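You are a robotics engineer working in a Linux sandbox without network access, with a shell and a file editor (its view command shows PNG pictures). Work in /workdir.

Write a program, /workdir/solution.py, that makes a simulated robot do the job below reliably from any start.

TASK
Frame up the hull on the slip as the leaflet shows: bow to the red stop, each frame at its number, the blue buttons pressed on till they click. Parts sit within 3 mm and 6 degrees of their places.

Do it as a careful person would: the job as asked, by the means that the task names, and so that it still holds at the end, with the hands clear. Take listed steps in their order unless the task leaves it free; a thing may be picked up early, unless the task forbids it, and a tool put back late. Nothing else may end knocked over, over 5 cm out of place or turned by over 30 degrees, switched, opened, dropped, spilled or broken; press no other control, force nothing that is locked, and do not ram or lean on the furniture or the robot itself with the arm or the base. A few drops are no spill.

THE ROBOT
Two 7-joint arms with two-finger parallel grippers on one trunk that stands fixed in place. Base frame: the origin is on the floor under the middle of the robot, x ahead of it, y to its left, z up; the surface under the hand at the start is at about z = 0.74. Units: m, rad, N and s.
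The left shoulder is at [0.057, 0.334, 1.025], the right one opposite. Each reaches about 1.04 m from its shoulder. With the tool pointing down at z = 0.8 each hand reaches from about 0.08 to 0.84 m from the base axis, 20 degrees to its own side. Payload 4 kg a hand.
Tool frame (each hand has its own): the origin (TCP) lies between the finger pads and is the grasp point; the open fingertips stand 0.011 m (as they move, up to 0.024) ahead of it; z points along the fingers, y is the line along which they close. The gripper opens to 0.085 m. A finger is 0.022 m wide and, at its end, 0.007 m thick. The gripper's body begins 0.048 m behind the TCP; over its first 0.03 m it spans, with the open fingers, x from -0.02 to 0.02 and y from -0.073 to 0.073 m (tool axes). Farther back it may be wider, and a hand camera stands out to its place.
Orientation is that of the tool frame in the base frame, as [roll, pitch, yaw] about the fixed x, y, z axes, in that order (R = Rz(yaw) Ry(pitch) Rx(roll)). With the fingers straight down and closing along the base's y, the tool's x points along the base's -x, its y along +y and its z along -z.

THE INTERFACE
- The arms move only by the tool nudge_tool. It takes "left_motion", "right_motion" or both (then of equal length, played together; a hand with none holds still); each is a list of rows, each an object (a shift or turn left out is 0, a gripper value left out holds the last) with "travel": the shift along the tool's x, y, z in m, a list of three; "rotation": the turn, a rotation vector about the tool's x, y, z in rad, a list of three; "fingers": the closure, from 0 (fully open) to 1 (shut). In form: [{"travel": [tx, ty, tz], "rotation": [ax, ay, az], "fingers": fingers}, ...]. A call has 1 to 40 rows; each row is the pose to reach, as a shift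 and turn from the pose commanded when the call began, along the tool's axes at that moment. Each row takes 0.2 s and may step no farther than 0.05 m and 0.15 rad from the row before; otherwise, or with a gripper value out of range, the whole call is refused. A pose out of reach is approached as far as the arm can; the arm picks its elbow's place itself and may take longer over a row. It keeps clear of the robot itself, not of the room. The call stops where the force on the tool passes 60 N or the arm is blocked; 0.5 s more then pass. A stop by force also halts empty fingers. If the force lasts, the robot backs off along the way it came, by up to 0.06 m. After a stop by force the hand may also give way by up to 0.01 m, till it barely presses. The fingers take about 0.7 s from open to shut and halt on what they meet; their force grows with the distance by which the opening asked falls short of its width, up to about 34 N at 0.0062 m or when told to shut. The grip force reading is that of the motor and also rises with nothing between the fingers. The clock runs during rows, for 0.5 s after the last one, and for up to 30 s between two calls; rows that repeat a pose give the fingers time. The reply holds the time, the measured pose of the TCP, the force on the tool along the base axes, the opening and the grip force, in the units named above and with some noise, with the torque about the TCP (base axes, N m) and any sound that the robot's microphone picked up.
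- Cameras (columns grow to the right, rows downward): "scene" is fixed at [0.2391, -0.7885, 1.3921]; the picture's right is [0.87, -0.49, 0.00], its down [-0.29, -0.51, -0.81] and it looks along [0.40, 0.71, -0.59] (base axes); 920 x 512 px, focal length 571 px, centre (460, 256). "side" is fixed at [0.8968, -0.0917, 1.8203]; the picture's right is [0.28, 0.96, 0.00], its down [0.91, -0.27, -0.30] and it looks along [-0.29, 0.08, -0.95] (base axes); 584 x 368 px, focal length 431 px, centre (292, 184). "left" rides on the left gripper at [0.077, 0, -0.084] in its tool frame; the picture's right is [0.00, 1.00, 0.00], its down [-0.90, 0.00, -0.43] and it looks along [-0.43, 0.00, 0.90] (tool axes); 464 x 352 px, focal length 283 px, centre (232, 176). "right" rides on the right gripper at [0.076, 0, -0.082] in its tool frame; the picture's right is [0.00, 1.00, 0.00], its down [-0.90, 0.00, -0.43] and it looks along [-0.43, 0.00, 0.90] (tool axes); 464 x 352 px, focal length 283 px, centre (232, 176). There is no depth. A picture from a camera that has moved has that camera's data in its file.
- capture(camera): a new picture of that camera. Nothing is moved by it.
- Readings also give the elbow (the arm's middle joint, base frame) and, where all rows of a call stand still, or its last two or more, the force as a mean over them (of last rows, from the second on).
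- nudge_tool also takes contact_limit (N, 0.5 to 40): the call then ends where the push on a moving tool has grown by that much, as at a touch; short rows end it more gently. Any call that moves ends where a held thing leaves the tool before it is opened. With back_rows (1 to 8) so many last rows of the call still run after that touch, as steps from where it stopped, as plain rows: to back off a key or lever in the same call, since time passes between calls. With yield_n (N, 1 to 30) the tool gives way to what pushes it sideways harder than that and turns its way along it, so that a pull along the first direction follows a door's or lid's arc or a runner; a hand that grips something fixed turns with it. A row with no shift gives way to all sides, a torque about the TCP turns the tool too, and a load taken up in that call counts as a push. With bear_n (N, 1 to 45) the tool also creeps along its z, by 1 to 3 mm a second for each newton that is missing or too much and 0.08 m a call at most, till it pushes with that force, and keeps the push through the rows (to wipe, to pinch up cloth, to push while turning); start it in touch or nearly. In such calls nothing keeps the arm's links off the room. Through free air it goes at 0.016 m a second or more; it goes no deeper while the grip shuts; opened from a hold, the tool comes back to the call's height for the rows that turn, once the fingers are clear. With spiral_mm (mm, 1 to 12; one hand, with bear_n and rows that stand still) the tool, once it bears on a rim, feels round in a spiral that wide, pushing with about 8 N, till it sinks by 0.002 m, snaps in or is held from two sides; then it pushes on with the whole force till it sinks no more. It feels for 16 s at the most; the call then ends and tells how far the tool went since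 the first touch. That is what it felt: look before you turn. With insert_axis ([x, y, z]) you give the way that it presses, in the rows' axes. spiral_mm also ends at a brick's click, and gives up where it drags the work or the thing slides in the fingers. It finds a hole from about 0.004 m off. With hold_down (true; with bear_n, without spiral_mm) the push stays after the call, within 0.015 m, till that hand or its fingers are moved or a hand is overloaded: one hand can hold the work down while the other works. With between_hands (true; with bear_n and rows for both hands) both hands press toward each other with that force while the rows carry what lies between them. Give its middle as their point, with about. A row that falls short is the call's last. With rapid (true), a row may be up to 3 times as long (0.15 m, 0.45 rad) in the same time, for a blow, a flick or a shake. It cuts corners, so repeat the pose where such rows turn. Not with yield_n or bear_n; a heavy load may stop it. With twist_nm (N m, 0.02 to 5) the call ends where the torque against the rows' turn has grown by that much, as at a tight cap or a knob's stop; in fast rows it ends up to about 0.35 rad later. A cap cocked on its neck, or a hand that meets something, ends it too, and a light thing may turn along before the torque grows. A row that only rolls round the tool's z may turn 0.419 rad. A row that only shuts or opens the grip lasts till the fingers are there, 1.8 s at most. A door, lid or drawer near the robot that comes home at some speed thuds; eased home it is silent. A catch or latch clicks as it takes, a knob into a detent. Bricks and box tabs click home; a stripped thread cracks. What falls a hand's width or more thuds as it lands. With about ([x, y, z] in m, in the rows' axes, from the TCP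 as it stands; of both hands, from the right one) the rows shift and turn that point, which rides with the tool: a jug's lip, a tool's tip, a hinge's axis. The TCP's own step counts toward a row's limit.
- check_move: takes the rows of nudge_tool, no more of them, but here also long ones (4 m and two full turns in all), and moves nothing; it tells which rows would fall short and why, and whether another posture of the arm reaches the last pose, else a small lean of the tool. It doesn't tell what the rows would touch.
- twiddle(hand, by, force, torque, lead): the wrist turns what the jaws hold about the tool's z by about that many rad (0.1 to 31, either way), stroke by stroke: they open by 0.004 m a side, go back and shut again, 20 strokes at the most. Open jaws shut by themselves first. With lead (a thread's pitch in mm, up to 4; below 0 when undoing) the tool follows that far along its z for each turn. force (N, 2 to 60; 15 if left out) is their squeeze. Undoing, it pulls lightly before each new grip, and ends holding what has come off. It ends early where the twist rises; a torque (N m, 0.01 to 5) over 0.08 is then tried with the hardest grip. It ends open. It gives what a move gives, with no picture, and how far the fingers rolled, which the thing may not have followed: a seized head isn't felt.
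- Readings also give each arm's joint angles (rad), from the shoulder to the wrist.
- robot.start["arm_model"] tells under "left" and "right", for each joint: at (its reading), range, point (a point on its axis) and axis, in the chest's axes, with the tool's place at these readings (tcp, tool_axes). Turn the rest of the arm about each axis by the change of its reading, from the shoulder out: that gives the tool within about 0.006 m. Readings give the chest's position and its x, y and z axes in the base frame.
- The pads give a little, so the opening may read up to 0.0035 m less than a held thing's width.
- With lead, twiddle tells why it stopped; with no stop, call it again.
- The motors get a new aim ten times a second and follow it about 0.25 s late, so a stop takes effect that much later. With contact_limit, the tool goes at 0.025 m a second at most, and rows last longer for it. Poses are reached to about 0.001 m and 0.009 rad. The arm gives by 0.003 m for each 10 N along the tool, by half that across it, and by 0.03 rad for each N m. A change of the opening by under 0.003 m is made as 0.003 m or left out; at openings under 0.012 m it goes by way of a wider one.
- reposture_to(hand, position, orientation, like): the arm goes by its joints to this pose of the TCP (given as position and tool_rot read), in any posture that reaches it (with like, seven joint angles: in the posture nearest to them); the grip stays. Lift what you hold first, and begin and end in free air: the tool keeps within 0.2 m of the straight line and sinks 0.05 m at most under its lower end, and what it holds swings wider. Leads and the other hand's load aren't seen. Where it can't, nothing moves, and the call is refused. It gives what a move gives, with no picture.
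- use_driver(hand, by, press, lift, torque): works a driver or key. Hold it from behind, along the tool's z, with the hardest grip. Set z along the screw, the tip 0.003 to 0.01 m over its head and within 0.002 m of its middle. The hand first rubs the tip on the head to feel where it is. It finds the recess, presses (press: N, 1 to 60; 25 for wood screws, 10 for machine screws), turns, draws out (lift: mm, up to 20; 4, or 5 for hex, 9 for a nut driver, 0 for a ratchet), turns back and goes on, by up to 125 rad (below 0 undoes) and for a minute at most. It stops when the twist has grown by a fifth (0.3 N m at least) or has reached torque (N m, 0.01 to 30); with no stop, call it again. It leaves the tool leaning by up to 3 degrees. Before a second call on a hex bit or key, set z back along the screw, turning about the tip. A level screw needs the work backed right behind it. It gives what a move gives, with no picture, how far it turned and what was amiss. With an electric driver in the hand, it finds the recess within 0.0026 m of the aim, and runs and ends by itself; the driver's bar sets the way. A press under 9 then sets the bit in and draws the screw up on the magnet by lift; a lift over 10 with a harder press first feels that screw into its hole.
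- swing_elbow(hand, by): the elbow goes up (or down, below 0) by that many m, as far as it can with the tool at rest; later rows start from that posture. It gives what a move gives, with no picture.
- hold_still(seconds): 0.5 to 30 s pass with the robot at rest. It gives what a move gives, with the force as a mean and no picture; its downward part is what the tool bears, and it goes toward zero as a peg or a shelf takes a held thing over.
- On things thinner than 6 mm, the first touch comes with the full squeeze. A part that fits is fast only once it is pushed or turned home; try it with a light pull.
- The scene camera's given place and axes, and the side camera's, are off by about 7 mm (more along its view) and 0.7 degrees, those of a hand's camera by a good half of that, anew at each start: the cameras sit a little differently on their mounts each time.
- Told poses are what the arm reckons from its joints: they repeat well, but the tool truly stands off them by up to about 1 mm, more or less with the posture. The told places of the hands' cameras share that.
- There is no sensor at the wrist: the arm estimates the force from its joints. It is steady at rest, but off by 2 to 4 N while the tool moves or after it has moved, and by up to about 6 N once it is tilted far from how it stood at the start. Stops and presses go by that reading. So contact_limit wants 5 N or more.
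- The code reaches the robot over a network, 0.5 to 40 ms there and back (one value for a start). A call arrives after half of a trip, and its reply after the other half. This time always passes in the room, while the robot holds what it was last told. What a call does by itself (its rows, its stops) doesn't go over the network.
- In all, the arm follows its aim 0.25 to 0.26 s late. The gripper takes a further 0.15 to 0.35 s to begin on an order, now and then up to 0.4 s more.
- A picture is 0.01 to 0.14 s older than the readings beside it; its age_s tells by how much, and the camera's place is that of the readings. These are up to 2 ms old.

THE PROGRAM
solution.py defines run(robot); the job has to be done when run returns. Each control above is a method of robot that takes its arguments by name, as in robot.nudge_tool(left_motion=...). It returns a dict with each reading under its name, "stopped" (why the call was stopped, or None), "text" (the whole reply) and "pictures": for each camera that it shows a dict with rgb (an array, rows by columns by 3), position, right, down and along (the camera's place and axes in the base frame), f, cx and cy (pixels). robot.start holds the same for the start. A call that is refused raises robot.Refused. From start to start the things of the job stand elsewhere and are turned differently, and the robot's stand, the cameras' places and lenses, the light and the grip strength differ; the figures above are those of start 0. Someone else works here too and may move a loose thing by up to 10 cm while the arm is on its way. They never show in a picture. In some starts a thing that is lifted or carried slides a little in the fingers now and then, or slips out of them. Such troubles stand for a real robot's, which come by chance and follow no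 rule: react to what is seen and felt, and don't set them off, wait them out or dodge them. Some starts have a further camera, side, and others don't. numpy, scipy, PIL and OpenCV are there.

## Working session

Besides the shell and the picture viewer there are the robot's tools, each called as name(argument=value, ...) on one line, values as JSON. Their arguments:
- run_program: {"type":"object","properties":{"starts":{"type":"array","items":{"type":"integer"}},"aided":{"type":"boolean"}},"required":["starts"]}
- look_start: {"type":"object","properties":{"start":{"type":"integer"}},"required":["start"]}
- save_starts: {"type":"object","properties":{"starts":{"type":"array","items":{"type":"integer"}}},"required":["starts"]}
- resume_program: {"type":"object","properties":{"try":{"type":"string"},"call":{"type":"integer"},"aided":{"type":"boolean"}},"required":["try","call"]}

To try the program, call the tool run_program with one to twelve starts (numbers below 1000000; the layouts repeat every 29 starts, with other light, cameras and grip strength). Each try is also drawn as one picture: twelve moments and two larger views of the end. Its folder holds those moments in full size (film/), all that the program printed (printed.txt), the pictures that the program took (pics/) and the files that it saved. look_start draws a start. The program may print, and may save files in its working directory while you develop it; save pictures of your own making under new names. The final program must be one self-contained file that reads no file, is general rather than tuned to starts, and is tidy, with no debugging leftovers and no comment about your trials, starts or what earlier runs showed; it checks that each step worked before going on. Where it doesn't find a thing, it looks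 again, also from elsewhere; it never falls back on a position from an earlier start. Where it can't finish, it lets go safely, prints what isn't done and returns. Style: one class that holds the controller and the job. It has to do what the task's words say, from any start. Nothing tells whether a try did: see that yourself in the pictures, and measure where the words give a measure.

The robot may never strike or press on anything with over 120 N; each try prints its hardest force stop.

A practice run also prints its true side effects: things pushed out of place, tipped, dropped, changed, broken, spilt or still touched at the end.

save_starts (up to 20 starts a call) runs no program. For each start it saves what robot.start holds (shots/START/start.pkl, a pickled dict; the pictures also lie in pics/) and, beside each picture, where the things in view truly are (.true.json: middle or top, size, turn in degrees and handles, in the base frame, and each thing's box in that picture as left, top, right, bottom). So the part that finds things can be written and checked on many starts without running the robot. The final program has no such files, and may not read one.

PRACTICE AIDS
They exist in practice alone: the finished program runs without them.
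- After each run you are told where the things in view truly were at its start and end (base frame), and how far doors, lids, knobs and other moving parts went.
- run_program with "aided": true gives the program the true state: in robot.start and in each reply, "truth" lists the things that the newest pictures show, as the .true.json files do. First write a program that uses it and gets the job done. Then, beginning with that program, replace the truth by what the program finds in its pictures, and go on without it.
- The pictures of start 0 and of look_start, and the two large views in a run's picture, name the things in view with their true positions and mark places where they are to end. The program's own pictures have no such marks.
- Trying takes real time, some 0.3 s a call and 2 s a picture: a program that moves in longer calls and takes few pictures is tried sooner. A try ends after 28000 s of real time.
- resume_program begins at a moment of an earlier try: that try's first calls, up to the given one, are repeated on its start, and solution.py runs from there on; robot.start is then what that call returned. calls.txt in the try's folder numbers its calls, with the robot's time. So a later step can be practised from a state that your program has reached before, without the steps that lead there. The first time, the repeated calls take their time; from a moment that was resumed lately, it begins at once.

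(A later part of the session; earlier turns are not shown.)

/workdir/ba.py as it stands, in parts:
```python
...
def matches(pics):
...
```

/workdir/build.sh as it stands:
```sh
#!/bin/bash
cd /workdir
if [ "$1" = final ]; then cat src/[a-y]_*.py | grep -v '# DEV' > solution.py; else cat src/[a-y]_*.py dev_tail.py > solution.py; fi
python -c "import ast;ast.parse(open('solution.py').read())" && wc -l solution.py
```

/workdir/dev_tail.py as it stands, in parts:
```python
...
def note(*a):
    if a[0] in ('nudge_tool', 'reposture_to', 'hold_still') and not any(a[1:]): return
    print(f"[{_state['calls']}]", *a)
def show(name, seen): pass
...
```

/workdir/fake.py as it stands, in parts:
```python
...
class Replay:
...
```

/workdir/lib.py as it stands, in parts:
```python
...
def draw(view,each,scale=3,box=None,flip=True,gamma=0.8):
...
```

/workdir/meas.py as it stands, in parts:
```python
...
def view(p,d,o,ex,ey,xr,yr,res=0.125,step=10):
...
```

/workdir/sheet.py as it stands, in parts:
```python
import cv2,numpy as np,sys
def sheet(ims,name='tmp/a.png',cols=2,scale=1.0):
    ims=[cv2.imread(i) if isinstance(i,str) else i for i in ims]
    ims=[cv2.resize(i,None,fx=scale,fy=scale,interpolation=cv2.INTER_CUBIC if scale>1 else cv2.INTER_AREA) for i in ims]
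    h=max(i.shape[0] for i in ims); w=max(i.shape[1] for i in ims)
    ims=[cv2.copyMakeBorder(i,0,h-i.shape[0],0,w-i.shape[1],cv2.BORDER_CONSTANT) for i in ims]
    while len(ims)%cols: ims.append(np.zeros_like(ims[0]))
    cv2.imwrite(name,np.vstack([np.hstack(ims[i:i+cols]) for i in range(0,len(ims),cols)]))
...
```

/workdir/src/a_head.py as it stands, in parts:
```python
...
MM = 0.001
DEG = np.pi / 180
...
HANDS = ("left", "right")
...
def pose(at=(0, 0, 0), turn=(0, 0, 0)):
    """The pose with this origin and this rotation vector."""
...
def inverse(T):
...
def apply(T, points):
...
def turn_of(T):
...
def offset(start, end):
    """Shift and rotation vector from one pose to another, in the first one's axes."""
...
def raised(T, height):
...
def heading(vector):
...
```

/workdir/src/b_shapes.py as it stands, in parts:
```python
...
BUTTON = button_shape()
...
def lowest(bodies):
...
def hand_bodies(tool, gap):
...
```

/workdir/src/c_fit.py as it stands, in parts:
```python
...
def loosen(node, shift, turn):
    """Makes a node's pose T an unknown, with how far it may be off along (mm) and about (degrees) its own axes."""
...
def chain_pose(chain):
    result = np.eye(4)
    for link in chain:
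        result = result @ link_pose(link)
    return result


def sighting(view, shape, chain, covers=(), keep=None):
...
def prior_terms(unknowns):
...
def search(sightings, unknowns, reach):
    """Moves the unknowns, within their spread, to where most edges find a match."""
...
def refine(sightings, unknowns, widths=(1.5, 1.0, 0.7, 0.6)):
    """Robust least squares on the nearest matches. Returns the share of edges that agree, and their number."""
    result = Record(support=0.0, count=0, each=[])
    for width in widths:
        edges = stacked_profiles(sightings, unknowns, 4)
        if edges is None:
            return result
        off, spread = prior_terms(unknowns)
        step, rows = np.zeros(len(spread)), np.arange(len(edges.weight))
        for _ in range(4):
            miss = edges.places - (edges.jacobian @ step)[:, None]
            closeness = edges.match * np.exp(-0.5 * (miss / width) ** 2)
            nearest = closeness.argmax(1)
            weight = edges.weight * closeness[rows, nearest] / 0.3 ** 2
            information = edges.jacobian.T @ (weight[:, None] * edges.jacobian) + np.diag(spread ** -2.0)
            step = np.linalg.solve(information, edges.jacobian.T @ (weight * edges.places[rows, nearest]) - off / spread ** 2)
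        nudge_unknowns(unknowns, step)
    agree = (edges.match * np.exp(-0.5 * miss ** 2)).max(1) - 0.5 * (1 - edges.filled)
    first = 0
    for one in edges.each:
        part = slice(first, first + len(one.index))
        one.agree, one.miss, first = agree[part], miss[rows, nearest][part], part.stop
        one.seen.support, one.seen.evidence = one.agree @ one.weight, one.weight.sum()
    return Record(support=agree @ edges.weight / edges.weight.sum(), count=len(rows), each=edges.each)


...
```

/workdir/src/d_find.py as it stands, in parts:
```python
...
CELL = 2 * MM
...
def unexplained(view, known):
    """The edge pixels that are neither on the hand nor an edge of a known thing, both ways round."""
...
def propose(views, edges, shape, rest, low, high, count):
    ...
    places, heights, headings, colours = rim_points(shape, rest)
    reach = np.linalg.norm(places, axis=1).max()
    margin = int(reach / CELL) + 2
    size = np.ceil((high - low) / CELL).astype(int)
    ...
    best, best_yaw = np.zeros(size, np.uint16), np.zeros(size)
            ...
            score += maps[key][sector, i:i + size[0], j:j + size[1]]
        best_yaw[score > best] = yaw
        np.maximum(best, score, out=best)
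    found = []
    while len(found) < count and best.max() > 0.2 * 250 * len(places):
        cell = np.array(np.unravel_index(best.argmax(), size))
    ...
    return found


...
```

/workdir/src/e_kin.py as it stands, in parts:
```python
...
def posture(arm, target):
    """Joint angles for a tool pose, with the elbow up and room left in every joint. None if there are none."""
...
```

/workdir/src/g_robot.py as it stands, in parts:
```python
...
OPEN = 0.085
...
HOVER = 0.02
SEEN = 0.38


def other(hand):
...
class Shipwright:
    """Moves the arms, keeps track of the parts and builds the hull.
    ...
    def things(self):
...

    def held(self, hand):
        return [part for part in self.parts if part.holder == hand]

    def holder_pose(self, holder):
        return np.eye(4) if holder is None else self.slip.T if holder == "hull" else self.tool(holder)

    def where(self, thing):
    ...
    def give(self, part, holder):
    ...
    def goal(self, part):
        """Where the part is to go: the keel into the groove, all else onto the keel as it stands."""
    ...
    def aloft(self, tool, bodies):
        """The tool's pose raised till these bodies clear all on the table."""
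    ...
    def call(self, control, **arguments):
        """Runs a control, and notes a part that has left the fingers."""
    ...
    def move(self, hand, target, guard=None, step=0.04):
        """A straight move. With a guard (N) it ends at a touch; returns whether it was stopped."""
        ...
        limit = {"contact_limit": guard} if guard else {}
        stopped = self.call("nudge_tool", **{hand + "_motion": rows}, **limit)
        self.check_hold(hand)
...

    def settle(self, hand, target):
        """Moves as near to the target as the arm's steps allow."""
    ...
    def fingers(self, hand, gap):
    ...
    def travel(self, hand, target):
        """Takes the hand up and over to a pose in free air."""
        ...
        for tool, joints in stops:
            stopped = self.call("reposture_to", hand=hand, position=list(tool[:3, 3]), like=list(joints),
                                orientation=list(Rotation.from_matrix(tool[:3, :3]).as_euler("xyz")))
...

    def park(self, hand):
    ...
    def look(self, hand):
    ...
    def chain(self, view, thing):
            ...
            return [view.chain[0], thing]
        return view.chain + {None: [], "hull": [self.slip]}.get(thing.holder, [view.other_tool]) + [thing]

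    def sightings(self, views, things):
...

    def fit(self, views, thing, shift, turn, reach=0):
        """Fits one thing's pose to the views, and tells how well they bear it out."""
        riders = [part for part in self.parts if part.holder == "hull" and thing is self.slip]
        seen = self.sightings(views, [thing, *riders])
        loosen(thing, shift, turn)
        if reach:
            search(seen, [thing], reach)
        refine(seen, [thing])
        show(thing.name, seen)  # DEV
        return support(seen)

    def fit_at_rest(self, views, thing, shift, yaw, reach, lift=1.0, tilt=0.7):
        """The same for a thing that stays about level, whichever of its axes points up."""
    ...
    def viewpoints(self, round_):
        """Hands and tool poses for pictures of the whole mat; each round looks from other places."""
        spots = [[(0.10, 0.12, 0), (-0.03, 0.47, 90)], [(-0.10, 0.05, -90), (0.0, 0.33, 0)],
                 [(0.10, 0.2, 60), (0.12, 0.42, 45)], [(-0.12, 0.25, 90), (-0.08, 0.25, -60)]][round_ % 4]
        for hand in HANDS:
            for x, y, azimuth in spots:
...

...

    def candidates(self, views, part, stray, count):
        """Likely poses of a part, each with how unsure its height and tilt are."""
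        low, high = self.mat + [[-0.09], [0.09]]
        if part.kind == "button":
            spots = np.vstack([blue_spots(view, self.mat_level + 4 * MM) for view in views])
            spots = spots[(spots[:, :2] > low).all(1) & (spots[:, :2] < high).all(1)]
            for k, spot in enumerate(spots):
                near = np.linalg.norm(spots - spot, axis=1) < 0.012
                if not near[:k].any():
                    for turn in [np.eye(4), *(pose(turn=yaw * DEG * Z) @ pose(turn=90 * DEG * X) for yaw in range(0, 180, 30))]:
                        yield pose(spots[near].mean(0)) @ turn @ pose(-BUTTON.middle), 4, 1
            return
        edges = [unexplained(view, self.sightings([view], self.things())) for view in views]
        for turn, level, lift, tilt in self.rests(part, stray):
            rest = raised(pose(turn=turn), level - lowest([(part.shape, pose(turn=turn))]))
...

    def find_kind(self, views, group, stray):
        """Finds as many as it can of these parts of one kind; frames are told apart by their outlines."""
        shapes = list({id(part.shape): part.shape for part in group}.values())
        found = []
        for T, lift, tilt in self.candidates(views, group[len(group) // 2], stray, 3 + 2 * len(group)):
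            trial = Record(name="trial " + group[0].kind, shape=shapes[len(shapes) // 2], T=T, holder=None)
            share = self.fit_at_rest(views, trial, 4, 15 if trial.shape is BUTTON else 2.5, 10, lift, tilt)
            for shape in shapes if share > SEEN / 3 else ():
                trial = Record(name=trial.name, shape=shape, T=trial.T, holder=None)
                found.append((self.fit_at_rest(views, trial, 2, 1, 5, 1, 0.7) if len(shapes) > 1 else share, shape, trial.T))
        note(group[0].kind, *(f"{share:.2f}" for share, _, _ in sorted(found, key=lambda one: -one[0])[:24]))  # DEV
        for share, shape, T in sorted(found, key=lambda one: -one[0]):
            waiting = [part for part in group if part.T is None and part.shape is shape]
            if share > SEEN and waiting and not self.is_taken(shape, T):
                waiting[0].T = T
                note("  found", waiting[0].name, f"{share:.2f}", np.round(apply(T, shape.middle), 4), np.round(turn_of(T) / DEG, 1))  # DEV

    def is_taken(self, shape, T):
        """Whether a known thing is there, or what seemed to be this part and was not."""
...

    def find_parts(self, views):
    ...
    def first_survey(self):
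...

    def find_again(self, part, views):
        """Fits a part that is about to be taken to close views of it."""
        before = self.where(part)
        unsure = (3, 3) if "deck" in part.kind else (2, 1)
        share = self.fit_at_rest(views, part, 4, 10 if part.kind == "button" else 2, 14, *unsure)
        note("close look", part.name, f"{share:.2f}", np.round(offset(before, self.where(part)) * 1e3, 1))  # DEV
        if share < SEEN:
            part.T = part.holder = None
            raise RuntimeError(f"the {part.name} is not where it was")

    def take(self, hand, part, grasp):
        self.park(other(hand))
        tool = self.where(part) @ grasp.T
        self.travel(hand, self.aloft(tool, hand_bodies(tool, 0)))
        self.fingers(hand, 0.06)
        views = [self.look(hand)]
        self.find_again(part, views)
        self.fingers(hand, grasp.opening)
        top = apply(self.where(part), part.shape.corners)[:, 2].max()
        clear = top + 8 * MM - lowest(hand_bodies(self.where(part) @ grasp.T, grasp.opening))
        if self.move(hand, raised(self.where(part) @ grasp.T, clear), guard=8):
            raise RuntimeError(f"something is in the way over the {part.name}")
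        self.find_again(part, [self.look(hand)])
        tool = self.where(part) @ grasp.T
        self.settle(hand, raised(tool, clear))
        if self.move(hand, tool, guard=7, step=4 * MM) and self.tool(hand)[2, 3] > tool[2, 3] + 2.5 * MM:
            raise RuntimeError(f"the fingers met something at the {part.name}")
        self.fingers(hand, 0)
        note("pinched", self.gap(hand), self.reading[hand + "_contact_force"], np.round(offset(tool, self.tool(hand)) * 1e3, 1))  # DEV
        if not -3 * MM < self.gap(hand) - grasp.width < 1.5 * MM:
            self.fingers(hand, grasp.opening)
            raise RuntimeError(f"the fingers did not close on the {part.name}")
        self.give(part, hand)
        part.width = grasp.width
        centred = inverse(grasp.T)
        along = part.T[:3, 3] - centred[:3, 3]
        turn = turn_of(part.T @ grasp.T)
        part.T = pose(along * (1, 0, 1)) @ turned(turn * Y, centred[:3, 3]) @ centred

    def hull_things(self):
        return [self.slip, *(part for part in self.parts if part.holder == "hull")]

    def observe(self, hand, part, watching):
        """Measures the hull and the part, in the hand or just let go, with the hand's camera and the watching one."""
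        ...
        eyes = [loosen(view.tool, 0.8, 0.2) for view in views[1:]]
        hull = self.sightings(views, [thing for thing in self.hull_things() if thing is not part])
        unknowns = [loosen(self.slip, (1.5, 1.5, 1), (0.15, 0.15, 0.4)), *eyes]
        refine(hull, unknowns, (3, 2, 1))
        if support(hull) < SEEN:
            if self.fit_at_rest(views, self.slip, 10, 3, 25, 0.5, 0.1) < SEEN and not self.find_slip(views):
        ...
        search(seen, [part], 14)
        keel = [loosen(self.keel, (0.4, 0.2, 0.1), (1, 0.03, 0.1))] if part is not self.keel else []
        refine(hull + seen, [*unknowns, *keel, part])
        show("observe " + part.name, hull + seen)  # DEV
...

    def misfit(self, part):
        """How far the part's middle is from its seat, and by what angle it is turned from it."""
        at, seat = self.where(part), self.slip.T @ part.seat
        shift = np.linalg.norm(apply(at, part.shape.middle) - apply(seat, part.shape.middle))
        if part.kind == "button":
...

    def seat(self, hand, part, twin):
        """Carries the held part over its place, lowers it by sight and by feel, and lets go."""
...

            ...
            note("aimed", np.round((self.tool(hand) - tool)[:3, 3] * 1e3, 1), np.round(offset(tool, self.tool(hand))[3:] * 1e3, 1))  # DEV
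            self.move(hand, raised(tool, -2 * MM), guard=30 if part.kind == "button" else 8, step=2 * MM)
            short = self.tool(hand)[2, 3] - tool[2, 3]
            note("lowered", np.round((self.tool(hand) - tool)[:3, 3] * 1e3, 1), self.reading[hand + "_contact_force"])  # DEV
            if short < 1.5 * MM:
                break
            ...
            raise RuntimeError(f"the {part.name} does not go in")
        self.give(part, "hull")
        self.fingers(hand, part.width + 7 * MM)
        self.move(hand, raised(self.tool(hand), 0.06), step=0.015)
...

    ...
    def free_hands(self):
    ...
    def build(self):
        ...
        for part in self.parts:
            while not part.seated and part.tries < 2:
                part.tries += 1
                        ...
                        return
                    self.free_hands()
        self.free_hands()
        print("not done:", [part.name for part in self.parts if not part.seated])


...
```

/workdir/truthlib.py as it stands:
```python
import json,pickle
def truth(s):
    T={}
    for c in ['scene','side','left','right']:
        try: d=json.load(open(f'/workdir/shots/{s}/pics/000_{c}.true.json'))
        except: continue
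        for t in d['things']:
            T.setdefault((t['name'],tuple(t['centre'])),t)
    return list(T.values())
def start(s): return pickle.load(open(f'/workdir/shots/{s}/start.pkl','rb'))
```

```bash
cd /workdir && python - <<'E'
import re
p='src/g_robot.py'; s=open(p).read()
def rep(a,b,n=1):
    global s
    assert s.count(a)>=1,a
    s=s.replace(a,b) if n==0 else s.replace(a,b,n)
rep('''        return np.eye(4) if holder is None else self.slip.T if holder == "hull" else self.tool(holder)
''','''        return self.tool(holder) if holder in HANDS else chain_pose(self.carriers(holder))

    def carriers(self, holder):
        """The things under a part, from the table up."""
        return {"slip": [self.slip], "keel": [self.slip, self.keel]}.get(holder, [])
''')
rep('''        return view.chain + {None: [], "hull": [self.slip]}.get(thing.holder, [view.other_tool]) + [thing]
''','''        return view.chain + ([view.other_tool] if thing.holder in HANDS else self.carriers(thing.holder)) + [thing]
''')
rep('''        riders = [part for part in self.parts if part.holder == "hull" and thing is self.slip]
        seen = self.sightings(views, [thing, *riders])
''','''        seen = self.sightings(views, self.hull() if thing is self.slip else [thing])
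''')
rep('''    def hull_things(self):
        return [self.slip, *(part for part in self.parts if part.holder == "hull")]

''','')
rep('''    def held(self, hand):''','''    def hull(self):
        return [self.slip, *(part for part in self.parts if part.holder in ("slip", "keel"))]

    def held(self, hand):''')
rep('self.hull_things()','self.hull()')
rep('''        spots = [[(0.10, 0.12, 0), (-0.03, 0.47, 90)], [(-0.10, 0.05, -90), (0.0, 0.33, 0)],
                 [(0.10, 0.2, 60), (0.12, 0.42, 45)], [(-0.12, 0.25, 90), (-0.08, 0.25, -60)]][round_ % 4]
''','''        spots = [[(0.10, 0.10, 0), (0.0, 0.13, -90), (-0.02, 0.52, 90)], [(-0.12, 0.03, -70), (0.05, 0.35, 0)],
                 [(0.10, 0.2, 60), (0.14, 0.42, 45)], [(-0.12, 0.25, 90), (-0.08, 0.3, -60)]][round_]
''')
# finder
rep('''        low, high = self.mat + [[-0.09], [0.09]]
        if part.kind == "button":''','''        low, high = self.mat + np.array([[-1], [1]]) * (0.12 if stray or part.kind == "button" or "deck" in part.kind else -0.01)
        if part.kind == "button":''')
rep('''            for shape in shapes if share > SEEN / 3 else ():''','''            for shape in shapes if share > SEEN / 2 and not self.runs_on(views, trial, share) else ():''')
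rep('''    def is_taken(self, shape, T):''','''    def runs_on(self, views, thing, share):
        """Whether the edges that match a thing go on beyond its ends, as those of the mat and the table do."""
        length = np.ptp(thing.shape.corners[:, 0])
        beyond = [Record(shape=thing.shape, T=thing.T @ pose(side * 0.7 * length * X), holder=None) for side in (-1, 1)]
        return max(self.fit(views, one, 0.01, 0.001, widths=(1,)) for one in beyond) > 0.7 * share

    def is_taken(self, shape, T):''')
rep('''    def fit(self, views, thing, shift, turn, reach=0):''','''    def fit(self, views, thing, shift, turn, reach=0, widths=(1.5, 1.0, 0.7, 0.6)):''')
rep('''        refine(seen, [thing])
        show(thing.name, seen)  # DEV
''','''        refine(seen, [thing], widths)
        show(getattr(thing, "name", ""), seen)  # DEV
''')
# take
a=s.index('    def find_again('); b=s.index('        tool = self.where(part) @ grasp.T\n        self.settle(hand, raised(tool, clear))')
s=s[:a]+'''    def find_again(self, part, views):
        """Fits a part that is about to be taken to close views of it."""
        before = self.where(part)
        unsure = (3, 3) if "deck" in part.kind else (1.5, 0.7)
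        share = self.fit_at_rest(views, part, 4, 10 if part.kind == "button" else 2, 12, *unsure)
        note("close look", part.name, f"{share:.2f}", np.round(offset(before, self.where(part)) * 1e3, 1))  # DEV
        if share < SEEN:
            part.T = part.holder = None
            raise RuntimeError(f"the {part.name} is not where it was")

    def identify(self, part, views):
        """Makes sure by its outline that this is the frame that it was taken for."""
        place, part.T = part.T, None
        rivals = [frame for frame in self.parts if frame.kind == "frame" and frame.holder is None]
        shares = [self.fit_at_rest(views, Record(shape=frame.shape, T=place, holder=None), 2, 0.5, 5, 0.5, 0.3) for frame in rivals]
        best = rivals[np.argmax(shares)]
        note("identify", *(f"{frame.name[-1]}:{share:.2f}" for frame, share in zip(rivals, shares)))  # DEV
        part.T, best.T = best.T, place
        if best is not part:
            raise RuntimeError(f"that is {best.name}")

    def take(self, hand, part, grasp):
        self.park(other(hand))
        tool = self.where(part) @ grasp.T
        above = self.aloft(tool, hand_bodies(tool, 0))
        beside = [above @ pose(side * 0.09 * Y) for side in (-1, 1) if posture(self.arms[hand], above @ pose(side * 0.09 * Y)) is not None]
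        views = []
        for tool in (*beside, above):
            self.travel(hand, tool)
            self.fingers(hand, OPEN)
            self.call("hold_still", seconds=0.5)
            views.append(self.look(hand))
        self.find_again(part, views)
        if part.kind == "frame":
            self.identify(part, views)
        self.fingers(hand, grasp.opening)
        top = apply(self.where(part), part.shape.corners)[:, 2].max()
        clear = top + 8 * MM - lowest(hand_bodies(self.where(part) @ grasp.T, grasp.opening))
        if self.move(hand, raised(self.where(part) @ grasp.T, clear), guard=8):
            raise RuntimeError(f"something is in the way over the {part.name}")
        self.find_again(part, [*views[-2:], self.look(hand)])
'''+s[b:]
rep('''        unknowns = [loosen(self.slip, (1.5, 1.5, 1), (0.15, 0.15, 0.4)), *eyes]
        refine(hull, unknowns, (3, 2, 1))
''','''        unknowns = [loosen(self.slip, (1.5, 1.5, 1), (0.02, 0.02, 0.4)), *eyes]
        keel = [loosen(self.keel, (0.3, 0.1, 0.05), (1.5, 0.02, 0.05))] if part is not self.keel else []
        search(hull, keel + unknowns, 8)
        refine(hull, keel + unknowns)
''')
rep('''            loosen(self.slip, (1.5, 1.5, 1), (0.15, 0.15, 0.4))
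''','''            loosen(self.slip, (1.5, 1.5, 1), (0.02, 0.02, 0.4))
''')
rep('''        keel = [loosen(self.keel, (0.4, 0.2, 0.1), (1, 0.03, 0.1))] if part is not self.keel else []
        refine(hull + seen''','''        refine(hull + seen''')
rep('''        at, seat = self.where(part), self.slip.T @ part.seat
''','''        at, seat = self.where(part), self.goal(part)
''')
rep('''            self.move(hand, raised(tool, -2 * MM), guard=30 if part.kind == "button" else 8, step=2 * MM)''','''            self.move(hand, raised(tool, -2 * MM), guard=8, step=2 * MM)''')
rep('''            if short < 1.5 * MM:''','''            if short < (4 if part.kind == "button" else 1.5) * MM:''')
rep('''        self.give(part, "hull")
''','''        if part.kind == "button":
            self.move(hand, raised(self.tool(hand), -0.016), guard=25, step=1 * MM)
            note("pressed", np.round((self.tool(hand) - tool)[:3, 3] * 1e3, 1), self.reading[hand + "_contact_force"], self.reading["text"][-300:])  # DEV
            self.observe(hand, part, watching)  # DEV
            self.move(hand, raised(self.tool(hand), 1 * MM))
        self.give(part, "slip" if part is self.keel else "keel")
        self.stand_up(hand)
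''')
rep('''    def seat(self, hand, part, twin):''','''    def stand_up(self, hand):
        """Rights the hull, which can lean in its groove, by the part that the hand still holds."""
        leaning, self.keel.T = self.where(self.keel), pose(self.keel.T[:3, 3], heading(self.keel.T[:, 0]) * Z)
        if np.linalg.norm(offset(leaning, self.where(self.keel))[3:]) > 1 * DEG:
            self.move(hand, self.where(self.keel) @ inverse(leaning) @ self.tool(hand), guard=10, step=1 * MM)

    def seat(self, hand, part, twin):''')
rep('''part.tries < 2''','''part.tries < 3''')
rep('''                    self.free_hands()
        self.free_hands()''','''                    self.free_hands()
            if not part.seated:
                break
        self.free_hands()''')
open(p,'w').write(s)
p='src/d_find.py'; s=open(p).read()
rep('''        best_yaw[score > best] = yaw
''','''        along = np.rint(0.7 * length * np.array([np.cos(yaw), np.sin(yaw)]) / CELL).astype(int)
        score -= np.minimum(score, np.maximum(np.roll(score, along, (0, 1)), np.roll(score, -along, (0, 1))) // 3)
        best_yaw[score > best] = yaw
''')
rep('''    reach = np.linalg.norm(places, axis=1).max()
''','''    reach, length = np.linalg.norm(places, axis=1).max(), np.ptp(places[:, 0])
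''')
rep("best.max() > 0.2 * 250","best.max() > 0.15 * 250")
open(p,'w').write(s)
E
./build.sh
```

```text
1446 solution.py
```

run_program(starts=[8])

```text
start 8: the program ran to its end; ended at 982 s after 273 calls; force stops 0; side effects: none; picture: runs/010_start8/film.png
truly, at the start (base frame, m): building slip middle [0.487, 0.015, 0.763], turned -90.0 degrees; keel middle [0.379, 0.012, 0.785], turned -90.0 degrees; hull frame middle [0.353, 0.364, 0.773], turned -90.0 degrees; hull frame middle [0.477, 0.321, 0.773], turned -90.0 degrees; hull frame middle [0.353, 0.278, 0.773], turned -90.0 degrees; hull frame middle [0.477, 0.407, 0.773], turned -90.0 degrees; hull frame middle [0.477, 0.278, 0.773], turned -90.0 degrees; hull frame middle [0.353, 0.321, 0.773], turned -90.0 degrees; hull frame middle [0.477, 0.364, 0.773], turned -90.0 degrees; hull frame middle [0.353, 0.407, 0.773], turned -90.0 degrees; stringer middle [0.278, -0.042, 0.756], turned -108.0 degrees; stringer middle [0.339, 0.02, 0.756], turned -90.0 degrees; aft deck middle [0.373, -0.303, 0.765], turned -90.0 degrees; fore deck middle [0.503, -0.307, 0.765], turned -90.0 degrees; deck button middle [0.286, -0.348, 0.755], turned -16.0 degrees; deck button middle [0.281, -0.414, 0.755], turned -41.0 degrees
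truly, at the end (base frame, m): building slip middle [0.487, 0.015, 0.763], turned -90.0 degrees; keel middle [0.487, 0.008, 0.805], turned -90.0 degrees; hull frame middle [0.353, 0.364, 0.773], turned -90.0 degrees; hull frame middle [0.477, 0.321, 0.773], turned -90.0 degrees; hull frame middle [0.353, 0.278, 0.773], turned -90.0 degrees; hull frame middle [0.477, 0.407, 0.773], turned -90.0 degrees; hull frame middle [0.477, 0.278, 0.773], turned -90.0 degrees; hull frame middle [0.353, 0.321, 0.773], turned -90.0 degrees; hull frame middle [0.477, 0.364, 0.773], turned -90.0 degrees; hull frame middle [0.353, 0.407, 0.773], turned -90.0 degrees; stringer middle [0.278, -0.042, 0.756], turned -108.0 degrees; stringer middle [0.339, 0.02, 0.756], turned -90.0 degrees; aft deck middle [0.373, -0.303, 0.765], turned -90.0 degrees; fore deck middle [0.503, -0.307, 0.765], turned -90.0 degrees; deck button middle [0.286, -0.348, 0.755], turned -16.0 degrees; deck button middle [0.281, -0.414, 0.755], turned -41.0 degrees
1 0.20
[272]   found port stringer 0.53 [ 0.277 -0.042  0.756] [ 1.4  1.3 71.8]
[272]   found starboard stringer 0.46 [0.338 0.02  0.756] [ 1.8  1.7 90.1]
[272] button 0.71 0.68 0.43 0.43 0.43 0.42 0.42 0.41 0.38 0.37 0.36 0.35 0.31 0.25
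[272]   found aft button 0.71 [ 0.286 -0.348  0.757] [-0.5  1.4 29.7]
[272]   found fore button 0.68 [ 0.281 -0.414  0.756] [-0.8  1.5  2. ]
[272] frame 0.39 0.37 0.29 0.29 0.28 0.28 0.27 0.27 0.26 0.25 0.25 0.22 0.20 0.19 0.19 0.19 0.19 0.18 0.17 0.16
[272]   found frame 8 0.39 [ 0.633 -0.444  0.766] [  -0.9    7.5 -174.3]
frame 1: the frame 1 was not found
not done: ['frame 1', 'frame 2', 'frame 3', 'frame 4', 'frame 5', 'frame 6', 'frame 7', 'frame 8', 'port stringer', 'starboard stringer', 'aft deck', 'fore deck', 'aft button', 'fore button']
cpu 404 calls 273 left ['frame 1', 'frame 2', 'frame 3', 'frame 4', 'frame 5', 'frame 6', 'frame 7', 'frame 8', 'port stringer', 'starboard stringer', 'aft deck', 'fore deck', 'aft button', 'fore button']
                                                                                                                                                                                                                                                                                                                                                                                                                                                                                                                                                                                                                                                                                                                                                                                                                                                                                                                                                                                                                                                                                                                                                                                                                                                                                                                                                                                                                                                                                                                                                            END
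```

```bash
cd /workdir && cut -c1-200 runs/010_start8/printed.txt | head -40; cat > rp.py <<'E'
"""offline helpers: state at the end of the first survey's pictures of a recorded run"""
exec(open('/workdir/lib.py').read())
_state={'calls':0}
VERB=True
def note(*a):
    if a[0] in ('nudge_tool','reposture_to','hold_still') and not any(a[1:]): return
    if VERB: print(f"[{_state['calls']}]",*a)
SHOWN=[]
def show(name,seen): SHOWN.append((name,seen,_state['calls']))
from fake import Replay,Done
from truthlib import truth
def replay(path,stop=None):
    r=Replay(path,stop); s=Shipwright(r); r.owner=s; r.state=_state; return s
def surveyed(path):
    s=replay(path); got=[]
    s.find_parts=lambda views: got.extend(views)
    s.first_survey(); del s.find_parts
    return s,got
def overlay(s,views,things,name='tmp/a.png',cols=3,scale=2,box=None):
    seen=s.sightings(views,things)
    r=refine(seen,[loosen(Record(T=np.eye(4)),1,1)],(1,))
    sheet([draw(v,r.each,scale,box,flip=False) for v in views],name,cols)
    return seen
E
cat > t11.py <<'E'
exec(open('rp.py').read())
s,views=surveyed('runs/010_start8')
fr=[p for p in s.parts if p.kind=='frame']
t=time.time()
for T,lift,tilt in s.candidates(views,fr[4],False,19):
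    trial=Record(shape=fr[4].shape,T=T,holder=None); sh=s.fit_at_rest(views,trial,4,2.5,10,lift,tilt)
    L=np.ptp(trial.shape.corners[:,0])
    print(T[:3,3],trial.T[:3,3],round(sh,2),[round(s.fit(views,Record(shape=trial.shape,T=trial.T@pose(k*0.7*L*X),holder=None),0.01,0.001,widths=(1,)),2) for k in(-1,1)])
print(time.time()-t)
sheet([v.rgb[...,::-1].astype('u1') for v in views[:6]],cols=3)
E
python t11.py
```

```text
[20] mat [[ 0.268 -0.416]
 [ 0.572  0.444]] [[ 0.264 -0.416]
 [ 0.568  0.448]]
[20] slip [0.73 0.31 0.27 0.25 0.09 0.13 0.14 0.23 0.24 0.39 0.08 0.04 0.41 0.18 0.44 0.66 0.14 0.07 0.27 0.2  0.21 0.13 0.2  0.29]
[47] calibration 0.7497079734003437 [0.487 0.015 0.767] [array([-4.038,  2.733, -5.675,  6.521,  3.963, -1.176]), array([ 0.444, -3.567,  5.167,  5.14 , -0.255, -6.229])]
[47] keel 0.55
[47]   found keel 0.55 [0.379 0.012 0.785] [ -0.1  -0.1 -90. ]
[47] aft deck 0.71 0.29 0.22
[47]   found aft deck 0.71 [ 0.372 -0.303  0.766] [ -1.    0.1 -89.8]
[47] fore deck 0.70 0.24 0.19
[47]   found fore deck 0.70 [ 0.503 -0.307  0.766] [ -1.1   0.  -90.3]
[47] frame 0.64 0.62 0.61 0.59 0.59 0.59 0.59 0.59 0.56 0.56 0.56 0.55 0.55 0.55 0.54 0.54 0.54 0.54 0.54 0.54 0.53 0.52 0.52 0.51
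[47]   found frame 2 0.64 [0.476 0.321 0.773] [  -0.    -1.3 -179.9]
[47]   found frame 3 0.62 [0.352 0.278 0.773] [  -0.2   -1.  -179.6]
[47]   found frame 5 0.61 [0.476 0.279 0.773] [  0.3   0.5 180. ]
[47]   found frame 6 0.59 [0.352 0.322 0.773] [   0.3    1.4 -179.8]
[47]   found frame 4 0.59 [0.476 0.407 0.773] [   0.3    0.3 -179.9]
[47]   found frame 7 0.55 [0.476 0.364 0.773] [-0.  0.  0.]
[47] stringer 0.58 0.53 0.34 0.24
[47]   found port stringer 0.58 [0.338 0.02  0.754] [ 1.9  2.  90. ]
[47]   found starboard stringer 0.53 [ 0.277 -0.042  0.755] [ 3.6  2.4 71.4]
[47] button 0.64 0.59 0.54 0.53 0.45 0.45 0.44 0.44 0.40 0.40 0.36 0.36 0.33 0.30
[47]   found aft button 0.64 [ 0.286 -0.348  0.756] [-0.9  1.  -4.3]
[47]   found fore button 0.59 [ 0.281 -0.414  0.756] [ -0.    0.6 -22.1]
[47] frame 0.65 0.43 0.42 0.32 0.30 0.30 0.30 0.30 0.29 0.29 0.29 0.26 0.23 0.23 0.23 0.23 0.23 0.23 0.22 0.21 0.21 0.16
[47]   found frame 8 0.65 [ 0.622 -0.447  0.765] [ -0.9 -15.2 179.1]
[47] ===== keel left cost 0.0 123.4
[59] close look keel 0.62 [-0.7 -0.1  0.2 -2.5  1.   1. ]
[62] close look keel 0.61 [-0.1 -0.   0.1 -1.1 -0.3 -0.5]
[67] pinched 0.0038 [-2.3, -1.0, 0.6] [-0.2  0.1  0.8  5.1  2.3  0.8]
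[74] observe keel hull 0.73 part 0.67 0.66 slip [-0.9 -0.3  0.  -0.1  0.1  0.7] part [  0.4  -0.9   0.1 -10.2   2.2   5.5] keel 
[78] aimed [-0.  -0.4 14.6] [2.6 3.  5. ]
[79] lowered [-0.5 -0.1  0.6] [-2.6, 0.0, 5.9]
[84] observe keel hull 0.74 part 0.69 0.65 slip [ 0.2  0.1  0.1 -0.1  0.  -0.9] part [-0.2  0.5 -0.   0.7 -1.   0.6] keel 
[84] seated keel 0.67 0.6 mm 0.1 deg
[106] aft deck 0.80 0.32 0.30 0.22
[106]   found aft deck 0.80 [ 0.373 -0.303  0.766] [ -0.4   0.4 -90. ]
[106] fore deck 0.81 0.33 0.30
[106]   found fore deck 0.81 [ 0.503 -0.307  0.766] [  0.2  -0.  -90. ]
[106] frame 0.63 0.62 0.60 0.60 0.60 0.59 0.58 0.58 0.57 0.57 0.56 0.56 0.56 0.55 0.55 0.55 0.55 0.54 0.54 0.54 0.53 0.53 0.50 0.50
[20] mat [[ 0.268 -0.416]
 [ 0.572  0.444]] [[ 0.264 -0.416]
 [ 0.568  0.448]]
[20] slip [0.73 0.31 0.27 0.25 0.09 0.13 0.14 0.23 0.24 0.39 0.08 0.04 0.41 0.18 0.44 0.66 0.14 0.07 0.27 0.2  0.21 0.13 0.2  0.29]
[47] calibration 0.7497079734003438 [0.487 0.015 0.767] [array([-4.038,  2.733, -5.675,  6.521,  3.963, -1.176]), array([ 0.444, -3.567,  5.167,  5.14 , -0.255, -6.229])]
[0.476 0.28  0.747] [0.476 0.278 0.748] 0.61 [np.float64(-0.03), np.float64(-0.01)]
[0.352 0.278 0.747] [0.352 0.278 0.748] 0.53 [np.float64(-0.03), np.float64(-0.07)]
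[0.476 0.408 0.747] [0.476 0.407 0.748] 0.56 [np.float64(0.04), np.float64(0.0)]
[0.478 0.322 0.747] [0.476 0.321 0.748] 0.4 [np.float64(-0.04), np.float64(0.01)]
[0.35  0.322 0.747] [0.353 0.322 0.749] 0.4 [np.float64(-0.0), np.float64(-0.09)]
[0.474 0.364 0.747] [0.476 0.365 0.748] 0.32 [np.float64(-0.07), np.float64(-0.09)]
[0.342 0.408 0.747] [0.351 0.408 0.748] 0.17 [np.float64(-0.16), np.float64(-0.07)]
[0.34  0.364 0.747] [0.341 0.364 0.749] 0.17 [np.float64(-0.1), np.float64(-0.24)]
[0.366 0.364 0.747] [0.365 0.363 0.749] 0.16 [np.float64(-0.18), np.float64(-0.03)]
[0.504 0.28  0.747] [0.503 0.281 0.748] 0.1 [np.float64(-0.08), np.float64(-0.02)]
[0.326 0.278 0.747] [0.326 0.281 0.748] 0.15 [np.float64(-0.23), np.float64(0.01)]
[ 0.544 -0.298  0.747] [ 0.544 -0.298  0.747] -0.07 [np.float64(-0.14), np.float64(-0.1)]
[ 0.402 -0.392  0.747] [ 0.404 -0.388  0.749] 0.03 [np.float64(-0.05), np.float64(-0.11)]
[ 0.364 -0.034  0.747] [ 0.364 -0.033  0.742] 0.19 [np.float64(0.0), np.float64(0.18)]
[0.37  0.406 0.747] [0.369 0.404 0.748] 0.08 [np.float64(-0.05), np.float64(-0.05)]
[0.364 0.012 0.747] [0.367 0.009 0.745] 0.19 [np.float64(0.1), np.float64(0.17)]
[ 0.298 -0.066  0.747] [ 0.299 -0.068  0.748] -0.02 [np.float64(-0.22), np.float64(-0.04)]
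[0.504 0.408 0.747] [0.501 0.406 0.749] 0.11 [np.float64(-0.04), np.float64(-0.04)]
[ 0.368 -0.076  0.747] [ 0.371 -0.076  0.747] 0.2 [np.float64(-0.1), np.float64(0.15)]
2.842707872390747
```

View /workdir/tmp/a.png

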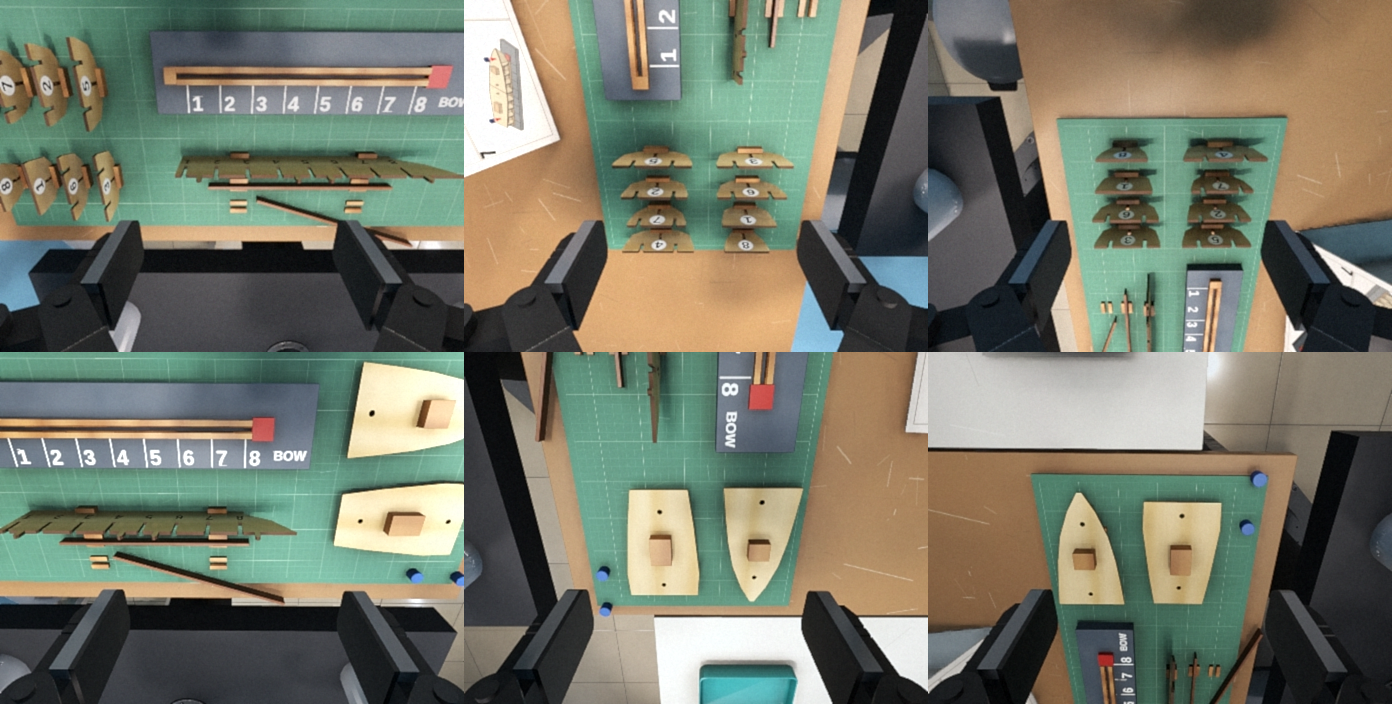

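```bash
cd /workdir && python - <<'E'
p='src/g_robot.py'; s=open(p).read()
def rep(a,b,n=1):
    global s
    assert s.count(a)>=1,a
    s=s.replace(a,b,n)
a=s.index('    def find_kind('); b=s.index('    def is_taken(')
s=s[:a]+'''    def find_kind(self, views, group, stray):
        """Finds as many as it can of these parts of one kind; frames are told apart by their outlines."""
        edges = [unexplained(view, self.sightings([view], self.things())) for view in views]
        found = []
        for part in {id(part.shape): part for part in group}.values():
            for T, lift, tilt in self.candidates(views, edges, part, stray, 3 + len(group) // (1 + stray)):
                trial = Record(shape=part.shape, T=T, holder=None)
                share = self.fit_at_rest(views, trial, 4, 15 if trial.shape is BUTTON else 2.5, 10, lift, tilt)
                note("    ?", part.name, f"{share:.2f} {trial.weakest:.2f}", np.round(apply(trial.T, part.shape.middle), 4), np.round(turn_of(trial.T) / DEG, 1)) if share > 0.3 and TRACE else 0  # DEV
                found.append((min(share, 0.1 + 2 * trial.weakest), part.shape, trial.T))
        for share, shape, T in sorted(found, key=lambda one: -one[0]):
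            waiting = [part for part in group if part.T is None and part.shape is shape]
            if share > SEEN and waiting and not self.is_taken(shape, T):
                waiting[0].T = T
                note("  found", waiting[0].name, f"{share:.2f}", np.round(apply(T, shape.middle), 4), np.round(turn_of(T) / DEG, 1))  # DEV

'''+s[b:]
rep('def candidates(self, views, part, stray, count)','def candidates(self, views, edges, part, stray, count)')
rep('''        edges = [unexplained(view, self.sightings([view], self.things())) for view in views]
        for turn, level''','''        for turn, level''')
rep('''        refine(seen, [thing], widths)
''','''        thing.weakest = refine(seen, [thing])
''')
rep(', widths=(1.5, 1.0, 0.7, 0.6)):','):')
rep('SEEN = 0.38\n','SEEN = 0.38\nTRACE = False  # DEV\n')
open(p,'w').write(s)
p='src/c_fit.py'; s=open(p).read()
rep('''    """Robust least squares on the nearest matches. Returns the share of edges that agree, and their number."""
    result = Record(support=0.0, count=0, each=[])
''','''    """Robust least squares on the nearest matches. Returns the share of edges that agree among those
    that fix the first unknown's place in its weakest direction: a mere line leaves one direction open."""
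''')
rep('''            return result
        off, spread = prior_terms(unknowns)
        step, rows''','''            return 0.0
        off, spread = prior_terms(unknowns)
        step, rows''')
rep('''    return Record(support=agree @ edges.weight / edges.weight.sum(), count=len(rows), each=edges.each)
''','''    global LAST; LAST = edges.each  # DEV
    shifts = edges.jacobian[:, :3]
    whole, agreed = (shifts.T @ (weight[:, None] * shifts) for weight in (edges.weight, edges.weight * agree))
    return np.linalg.eigvals(np.linalg.solve(whole + 1e-4 * np.trace(whole) * np.eye(3), agreed)).real.min()
''')
open(p,'w').write(s)
s=open('rp.py').read()
rep("r=refine(seen","refine(seen"); rep("r.each","LAST")
open('rp.py','w').write(s)
E
cat > t11.py <<'E'
exec(open('rp.py').read())
s,views=surveyed('runs/010_start8')
TRACE=True; t=time.time()
s.find_parts(views); print(time.time()-t)
for p in s.parts:
    if p.kind=='frame': p.T=None
s.find_kind(views,[p for p in s.parts if p.name in('frame 1','frame 8')],True)
E
python t11.py
```

```text
[20] mat [[ 0.268 -0.416]
 [ 0.572  0.444]] [[ 0.264 -0.416]
 [ 0.568  0.448]]
[20] slip [0.73 0.31 0.27 0.25 0.09 0.13 0.14 0.23 0.24 0.39 0.08 0.04 0.41 0.18 0.44 0.66 0.14 0.07 0.27 0.2  0.21 0.13 0.2  0.29]
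[47] calibration 0.7497079734003438 [0.487 0.015 0.767] [array([-4.038,  2.733, -5.675,  6.521,  3.963, -1.176]), array([ 0.444, -3.567,  5.167,  5.14 , -0.255, -6.229])]
[47]     ? keel 0.55 0.53 [0.379 0.012 0.785] [ -0.1  -0.1 -90. ]
[47]   found keel 0.55 [0.379 0.012 0.785] [ -0.1  -0.1 -90. ]
[47]     ? aft deck 0.71 0.62 [ 0.372 -0.303  0.766] [ -1.    0.1 -89.8]
[47]   found aft deck 0.71 [ 0.372 -0.303  0.766] [ -1.    0.1 -89.8]
[47]     ? fore deck 0.70 0.60 [ 0.503 -0.307  0.766] [ -1.1   0.  -90.3]
[47]   found fore deck 0.70 [ 0.503 -0.307  0.766] [ -1.1   0.  -90.3]
[47]     ? frame 1 0.63 0.55 [0.352 0.364 0.773] [-0.4  0.8  0.5]
[47]     ? frame 1 0.40 0.22 [0.338 0.28  0.772] [ 1.9 -0.4 -0.7]
[47]     ? frame 1 0.37 0.24 [0.49  0.28  0.772] [ 2.5 -0.1 -0.1]
[47]     ? frame 1 0.49 0.42 [0.476 0.321 0.773] [-2.   0.1  0.2]
[47]     ? frame 1 0.48 0.38 [0.352 0.321 0.773] [-1.1 -0.1  0.2]
[47]     ? frame 1 0.37 0.25 [0.464 0.28  0.773] [ 1.7 -0.1  0.3]
[47]     ? frame 1 0.48 0.43 [0.476 0.364 0.773] [-0.1  0.9  0.8]
[47]     ? frame 1 0.41 0.27 [0.361 0.279 0.773] [1.1 1.6 0.9]
[47]     ? frame 1 0.44 0.35 [0.476 0.407 0.773] [ 0.4 -0.3  0.2]
[47]     ? frame 1 0.36 0.27 [0.462 0.407 0.774] [ 0.2 -0.2 -0.6]
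[47]     ? frame 2 0.54 0.47 [0.352 0.278 0.773] [-1.4 -0.2  0.2]
[47]     ? frame 2 0.64 0.60 [0.476 0.321 0.773] [-0.6  0.   0. ]
[47]     ? frame 2 0.59 0.55 [0.352 0.321 0.773] [ 0.3 -0.2  0.2]
[47]     ? frame 2 0.55 0.51 [0.476 0.278 0.773] [-1.5  0.2  0.1]
[47]     ? frame 2 0.39 0.37 [0.476 0.364 0.773] [0.1 0.2 0.1]
[47]     ? frame 2 0.54 0.46 [0.476 0.408 0.773] [   0.1    0.8 -179.9]
[47]     ? frame 3 0.62 0.51 [0.352 0.278 0.773] [-0.6  0.2  0.4]
[47]     ? frame 3 0.59 0.52 [0.476 0.278 0.773] [  -0.4   -1.3 -179.9]
[47]     ? frame 3 0.48 0.40 [0.352 0.322 0.773] [ 1.1 -0.5 -0.3]
[47]     ? frame 3 0.43 0.39 [0.476 0.322 0.773] [0.7 0.2 0.1]
[47]     ? frame 3 0.54 0.44 [0.476 0.407 0.773] [   0.1    0.1 -179.9]
[47]     ? frame 3 0.34 0.32 [0.476 0.364 0.773] [0.1 0.1 0.1]
[47]     ? frame 4 0.51 0.39 [0.476 0.279 0.773] [  -0.5    0.3 -179.9]
[47]     ? frame 4 0.43 0.31 [0.352 0.279 0.773] [  -0.3    0.6 -179.9]
[47]     ? frame 4 0.59 0.46 [0.476 0.407 0.773] [   0.2    0.3 -179.9]
[47]     ? frame 4 0.38 0.36 [0.476 0.321 0.773] [  -0.2   -2.4 -179.8]
[47]     ? frame 4 0.37 0.30 [0.352 0.322 0.773] [ -0.5  -1.7 179.9]
[47]     ? frame 4 0.31 0.27 [0.476 0.364 0.773] [0.2 0.2 0. ]
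[47]     ? frame 5 0.61 0.49 [0.476 0.279 0.773] [  0.3   0.5 180. ]
[47]     ? frame 5 0.53 0.38 [0.352 0.278 0.773] [ -0.7   0.4 179.7]
[47]     ? frame 5 0.56 0.48 [0.476 0.407 0.773] [   0.     0.1 -179.9]
[47]     ? frame 5 0.40 0.38 [0.476 0.321 0.773] [  -0.3   -0.4 -179.8]
[47]     ? frame 5 0.40 0.31 [0.352 0.322 0.773] [ -0.6  -1.8 179.9]
[47]     ? frame 5 0.32 0.29 [0.476 0.364 0.773] [0.2 0.2 0. ]
[47]     ? frame 6 0.59 0.53 [0.353 0.278 0.773] [   0.    -1.7 -179.7]
[47]     ? frame 6 0.59 0.53 [0.352 0.322 0.773] [   0.3    1.3 -179.8]
[47]     ? frame 6 0.52 0.49 [0.476 0.322 0.773] [0.4 0.2 0.2]
[47]     ? frame 6 0.56 0.52 [0.476 0.278 0.773] [  -0.2   -1.9 -179.9]
[47]     ? frame 6 0.54 0.46 [0.476 0.407 0.773] [ 0.3 -0.   0.1]
[47]     ? frame 6 0.36 0.35 [0.476 0.364 0.773] [0.1 0.2 0.1]
[47]     ? frame 7 0.52 0.46 [0.352 0.278 0.772] [-2.  -0.4  0.1]
[47]     ? frame 7 0.56 0.50 [0.476 0.321 0.773] [-1.5  0.1  0.1]
[47]     ? frame 7 0.55 0.50 [0.476 0.364 0.773] [-0.1  0.   0. ]
[47]     ? frame 7 0.54 0.46 [0.352 0.321 0.773] [-0.7 -0.6  0. ]
[47]     ? frame 7 0.54 0.47 [0.476 0.408 0.773] [   0.1    0.9 -180. ]
[47]     ? frame 7 0.55 0.50 [0.476 0.278 0.773] [-2.1  0.2  0.1]
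[47]     ? frame 7 0.38 0.25 [0.351 0.365 0.772] [ -5.3  -0.3 177. ]
[47]     ? frame 8 0.41 0.32 [0.352 0.407 0.773] [0.2 1.  0.1]
[47]     ? frame 8 0.46 0.32 [0.352 0.364 0.773] [-1.   0.9  0.2]
[47]     ? frame 8 0.39 0.27 [0.339 0.28  0.772] [  -4.8    2.6 -177.2]
[47]     ? frame 8 0.36 0.22 [0.492 0.279 0.773] [ -0.2  -2.4 179.5]
[47]     ? frame 8 0.40 0.34 [0.487 0.322 0.774] [ 1.4 -0.2 -0.4]
[47]     ? frame 8 0.40 0.35 [0.363 0.322 0.774] [  -2.2    4.1 -179.1]
[47]     ? frame 8 0.42 0.26 [0.366 0.279 0.773] [1.3 3.2 1.2]
[47]     ? frame 8 0.37 0.24 [0.46  0.28  0.773] [ -0.3  -3.  179.8]
[47]     ? frame 8 0.42 0.36 [0.465 0.322 0.774] [1.8 0.1 0.4]
[47]     ? frame 8 0.36 0.33 [0.342 0.321 0.774] [-1.3 -0.2  0.3]
[47]     ? frame 8 0.42 0.31 [0.476 0.407 0.773] [ 0.1 -0.2 -0.1]
[47]   found frame 2 0.64 [0.476 0.321 0.773] [-0.6  0.   0. ]
[47]   found frame 1 0.63 [0.352 0.364 0.773] [-0.4  0.8  0.5]
[47]   found frame 3 0.62 [0.352 0.278 0.773] [-0.6  0.2  0.4]
[47]   found frame 5 0.61 [0.476 0.279 0.773] [  0.3   0.5 180. ]
[47]   found frame 6 0.59 [0.352 0.322 0.773] [   0.3    1.3 -179.8]
[47]   found frame 4 0.59 [0.476 0.407 0.773] [   0.2    0.3 -179.9]
[47]   found frame 7 0.55 [0.476 0.364 0.773] [-0.1  0.   0. ]
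[47]   found frame 8 0.41 [0.352 0.407 0.773] [0.2 1.  0.1]
[47]     ? starboard stringer 0.53 0.34 [ 0.277 -0.042  0.755] [ 3.6  2.4 71.4]
[47]     ? starboard stringer 0.32 0.13 [0.3   0.026 0.755] [ 3.6  2.  71.2]
[47]     ? starboard stringer 0.58 0.47 [0.338 0.02  0.754] [ 1.9  2.  90. ]
[47]   found port stringer 0.58 [0.338 0.02  0.754] [ 1.9  2.  90. ]
[47]   found starboard stringer 0.53 [ 0.277 -0.042  0.755] [ 3.6  2.4 71.4]
[47]     ? fore button 0.64 0.60 [ 0.286 -0.348  0.756] [-0.9  1.  -4.3]
[47]     ? fore button 0.45 0.37 [ 0.284 -0.348  0.756] [ 86.  -22.5 -22.4]
[47]     ? fore button 0.40 0.27 [ 0.286 -0.348  0.754] [85.2 31.3 31.6]
[47]     ? fore button 0.40 0.22 [ 0.286 -0.347  0.754] [85.2 33.3 33.1]
[47]     ? fore button 0.54 0.47 [ 0.285 -0.348  0.757] [ 43.5 100.8  99.4]
[47]     ? fore button 0.53 0.47 [ 0.285 -0.348  0.757] [ 41.7 101.7 100.4]
[47]     ? fore button 0.59 0.53 [ 0.281 -0.414  0.756] [ -0.    0.6 -22.1]
[47]     ? fore button 0.45 0.37 [ 0.28  -0.414  0.756] [ 87.3 -23.8 -23.9]
[47]     ? fore button 0.36 0.31 [ 0.28  -0.414  0.754] [83.6 39.3 39.4]
[47]     ? fore button 0.36 0.30 [ 0.28  -0.414  0.754] [83.5 39.6 39.6]
[47]     ? fore button 0.33 0.19 [ 0.28  -0.414  0.754] [78.7 50.  51. ]
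[47]     ? fore button 0.44 0.38 [ 0.28  -0.414  0.756] [ 35.7 108.7 105.8]
[47]     ? fore button 0.44 0.36 [ 0.28  -0.414  0.756] [ 30.5 110.6 109.1]
[47]   found aft button 0.64 [ 0.286 -0.348  0.756] [-0.9  1.  -4.3]
[47]   found fore button 0.59 [ 0.281 -0.414  0.756] [ -0.    0.6 -22.1]
25.10358452796936
[47]     ? frame 8 0.40 0.15 [ 0.614 -0.445  0.764] [   0.9    6.3 -179.7]
[47]     ? frame 8 0.30 0.18 [0.593 0.157 0.743] [92.9  9.2  3.2]
[47]     ? frame 8 0.30 0.15 [0.593 0.166 0.743] [92.   9.5  0.6]
[47]   found frame 8 0.39 [ 0.614 -0.445  0.764] [   0.9    6.3 -179.7]
```

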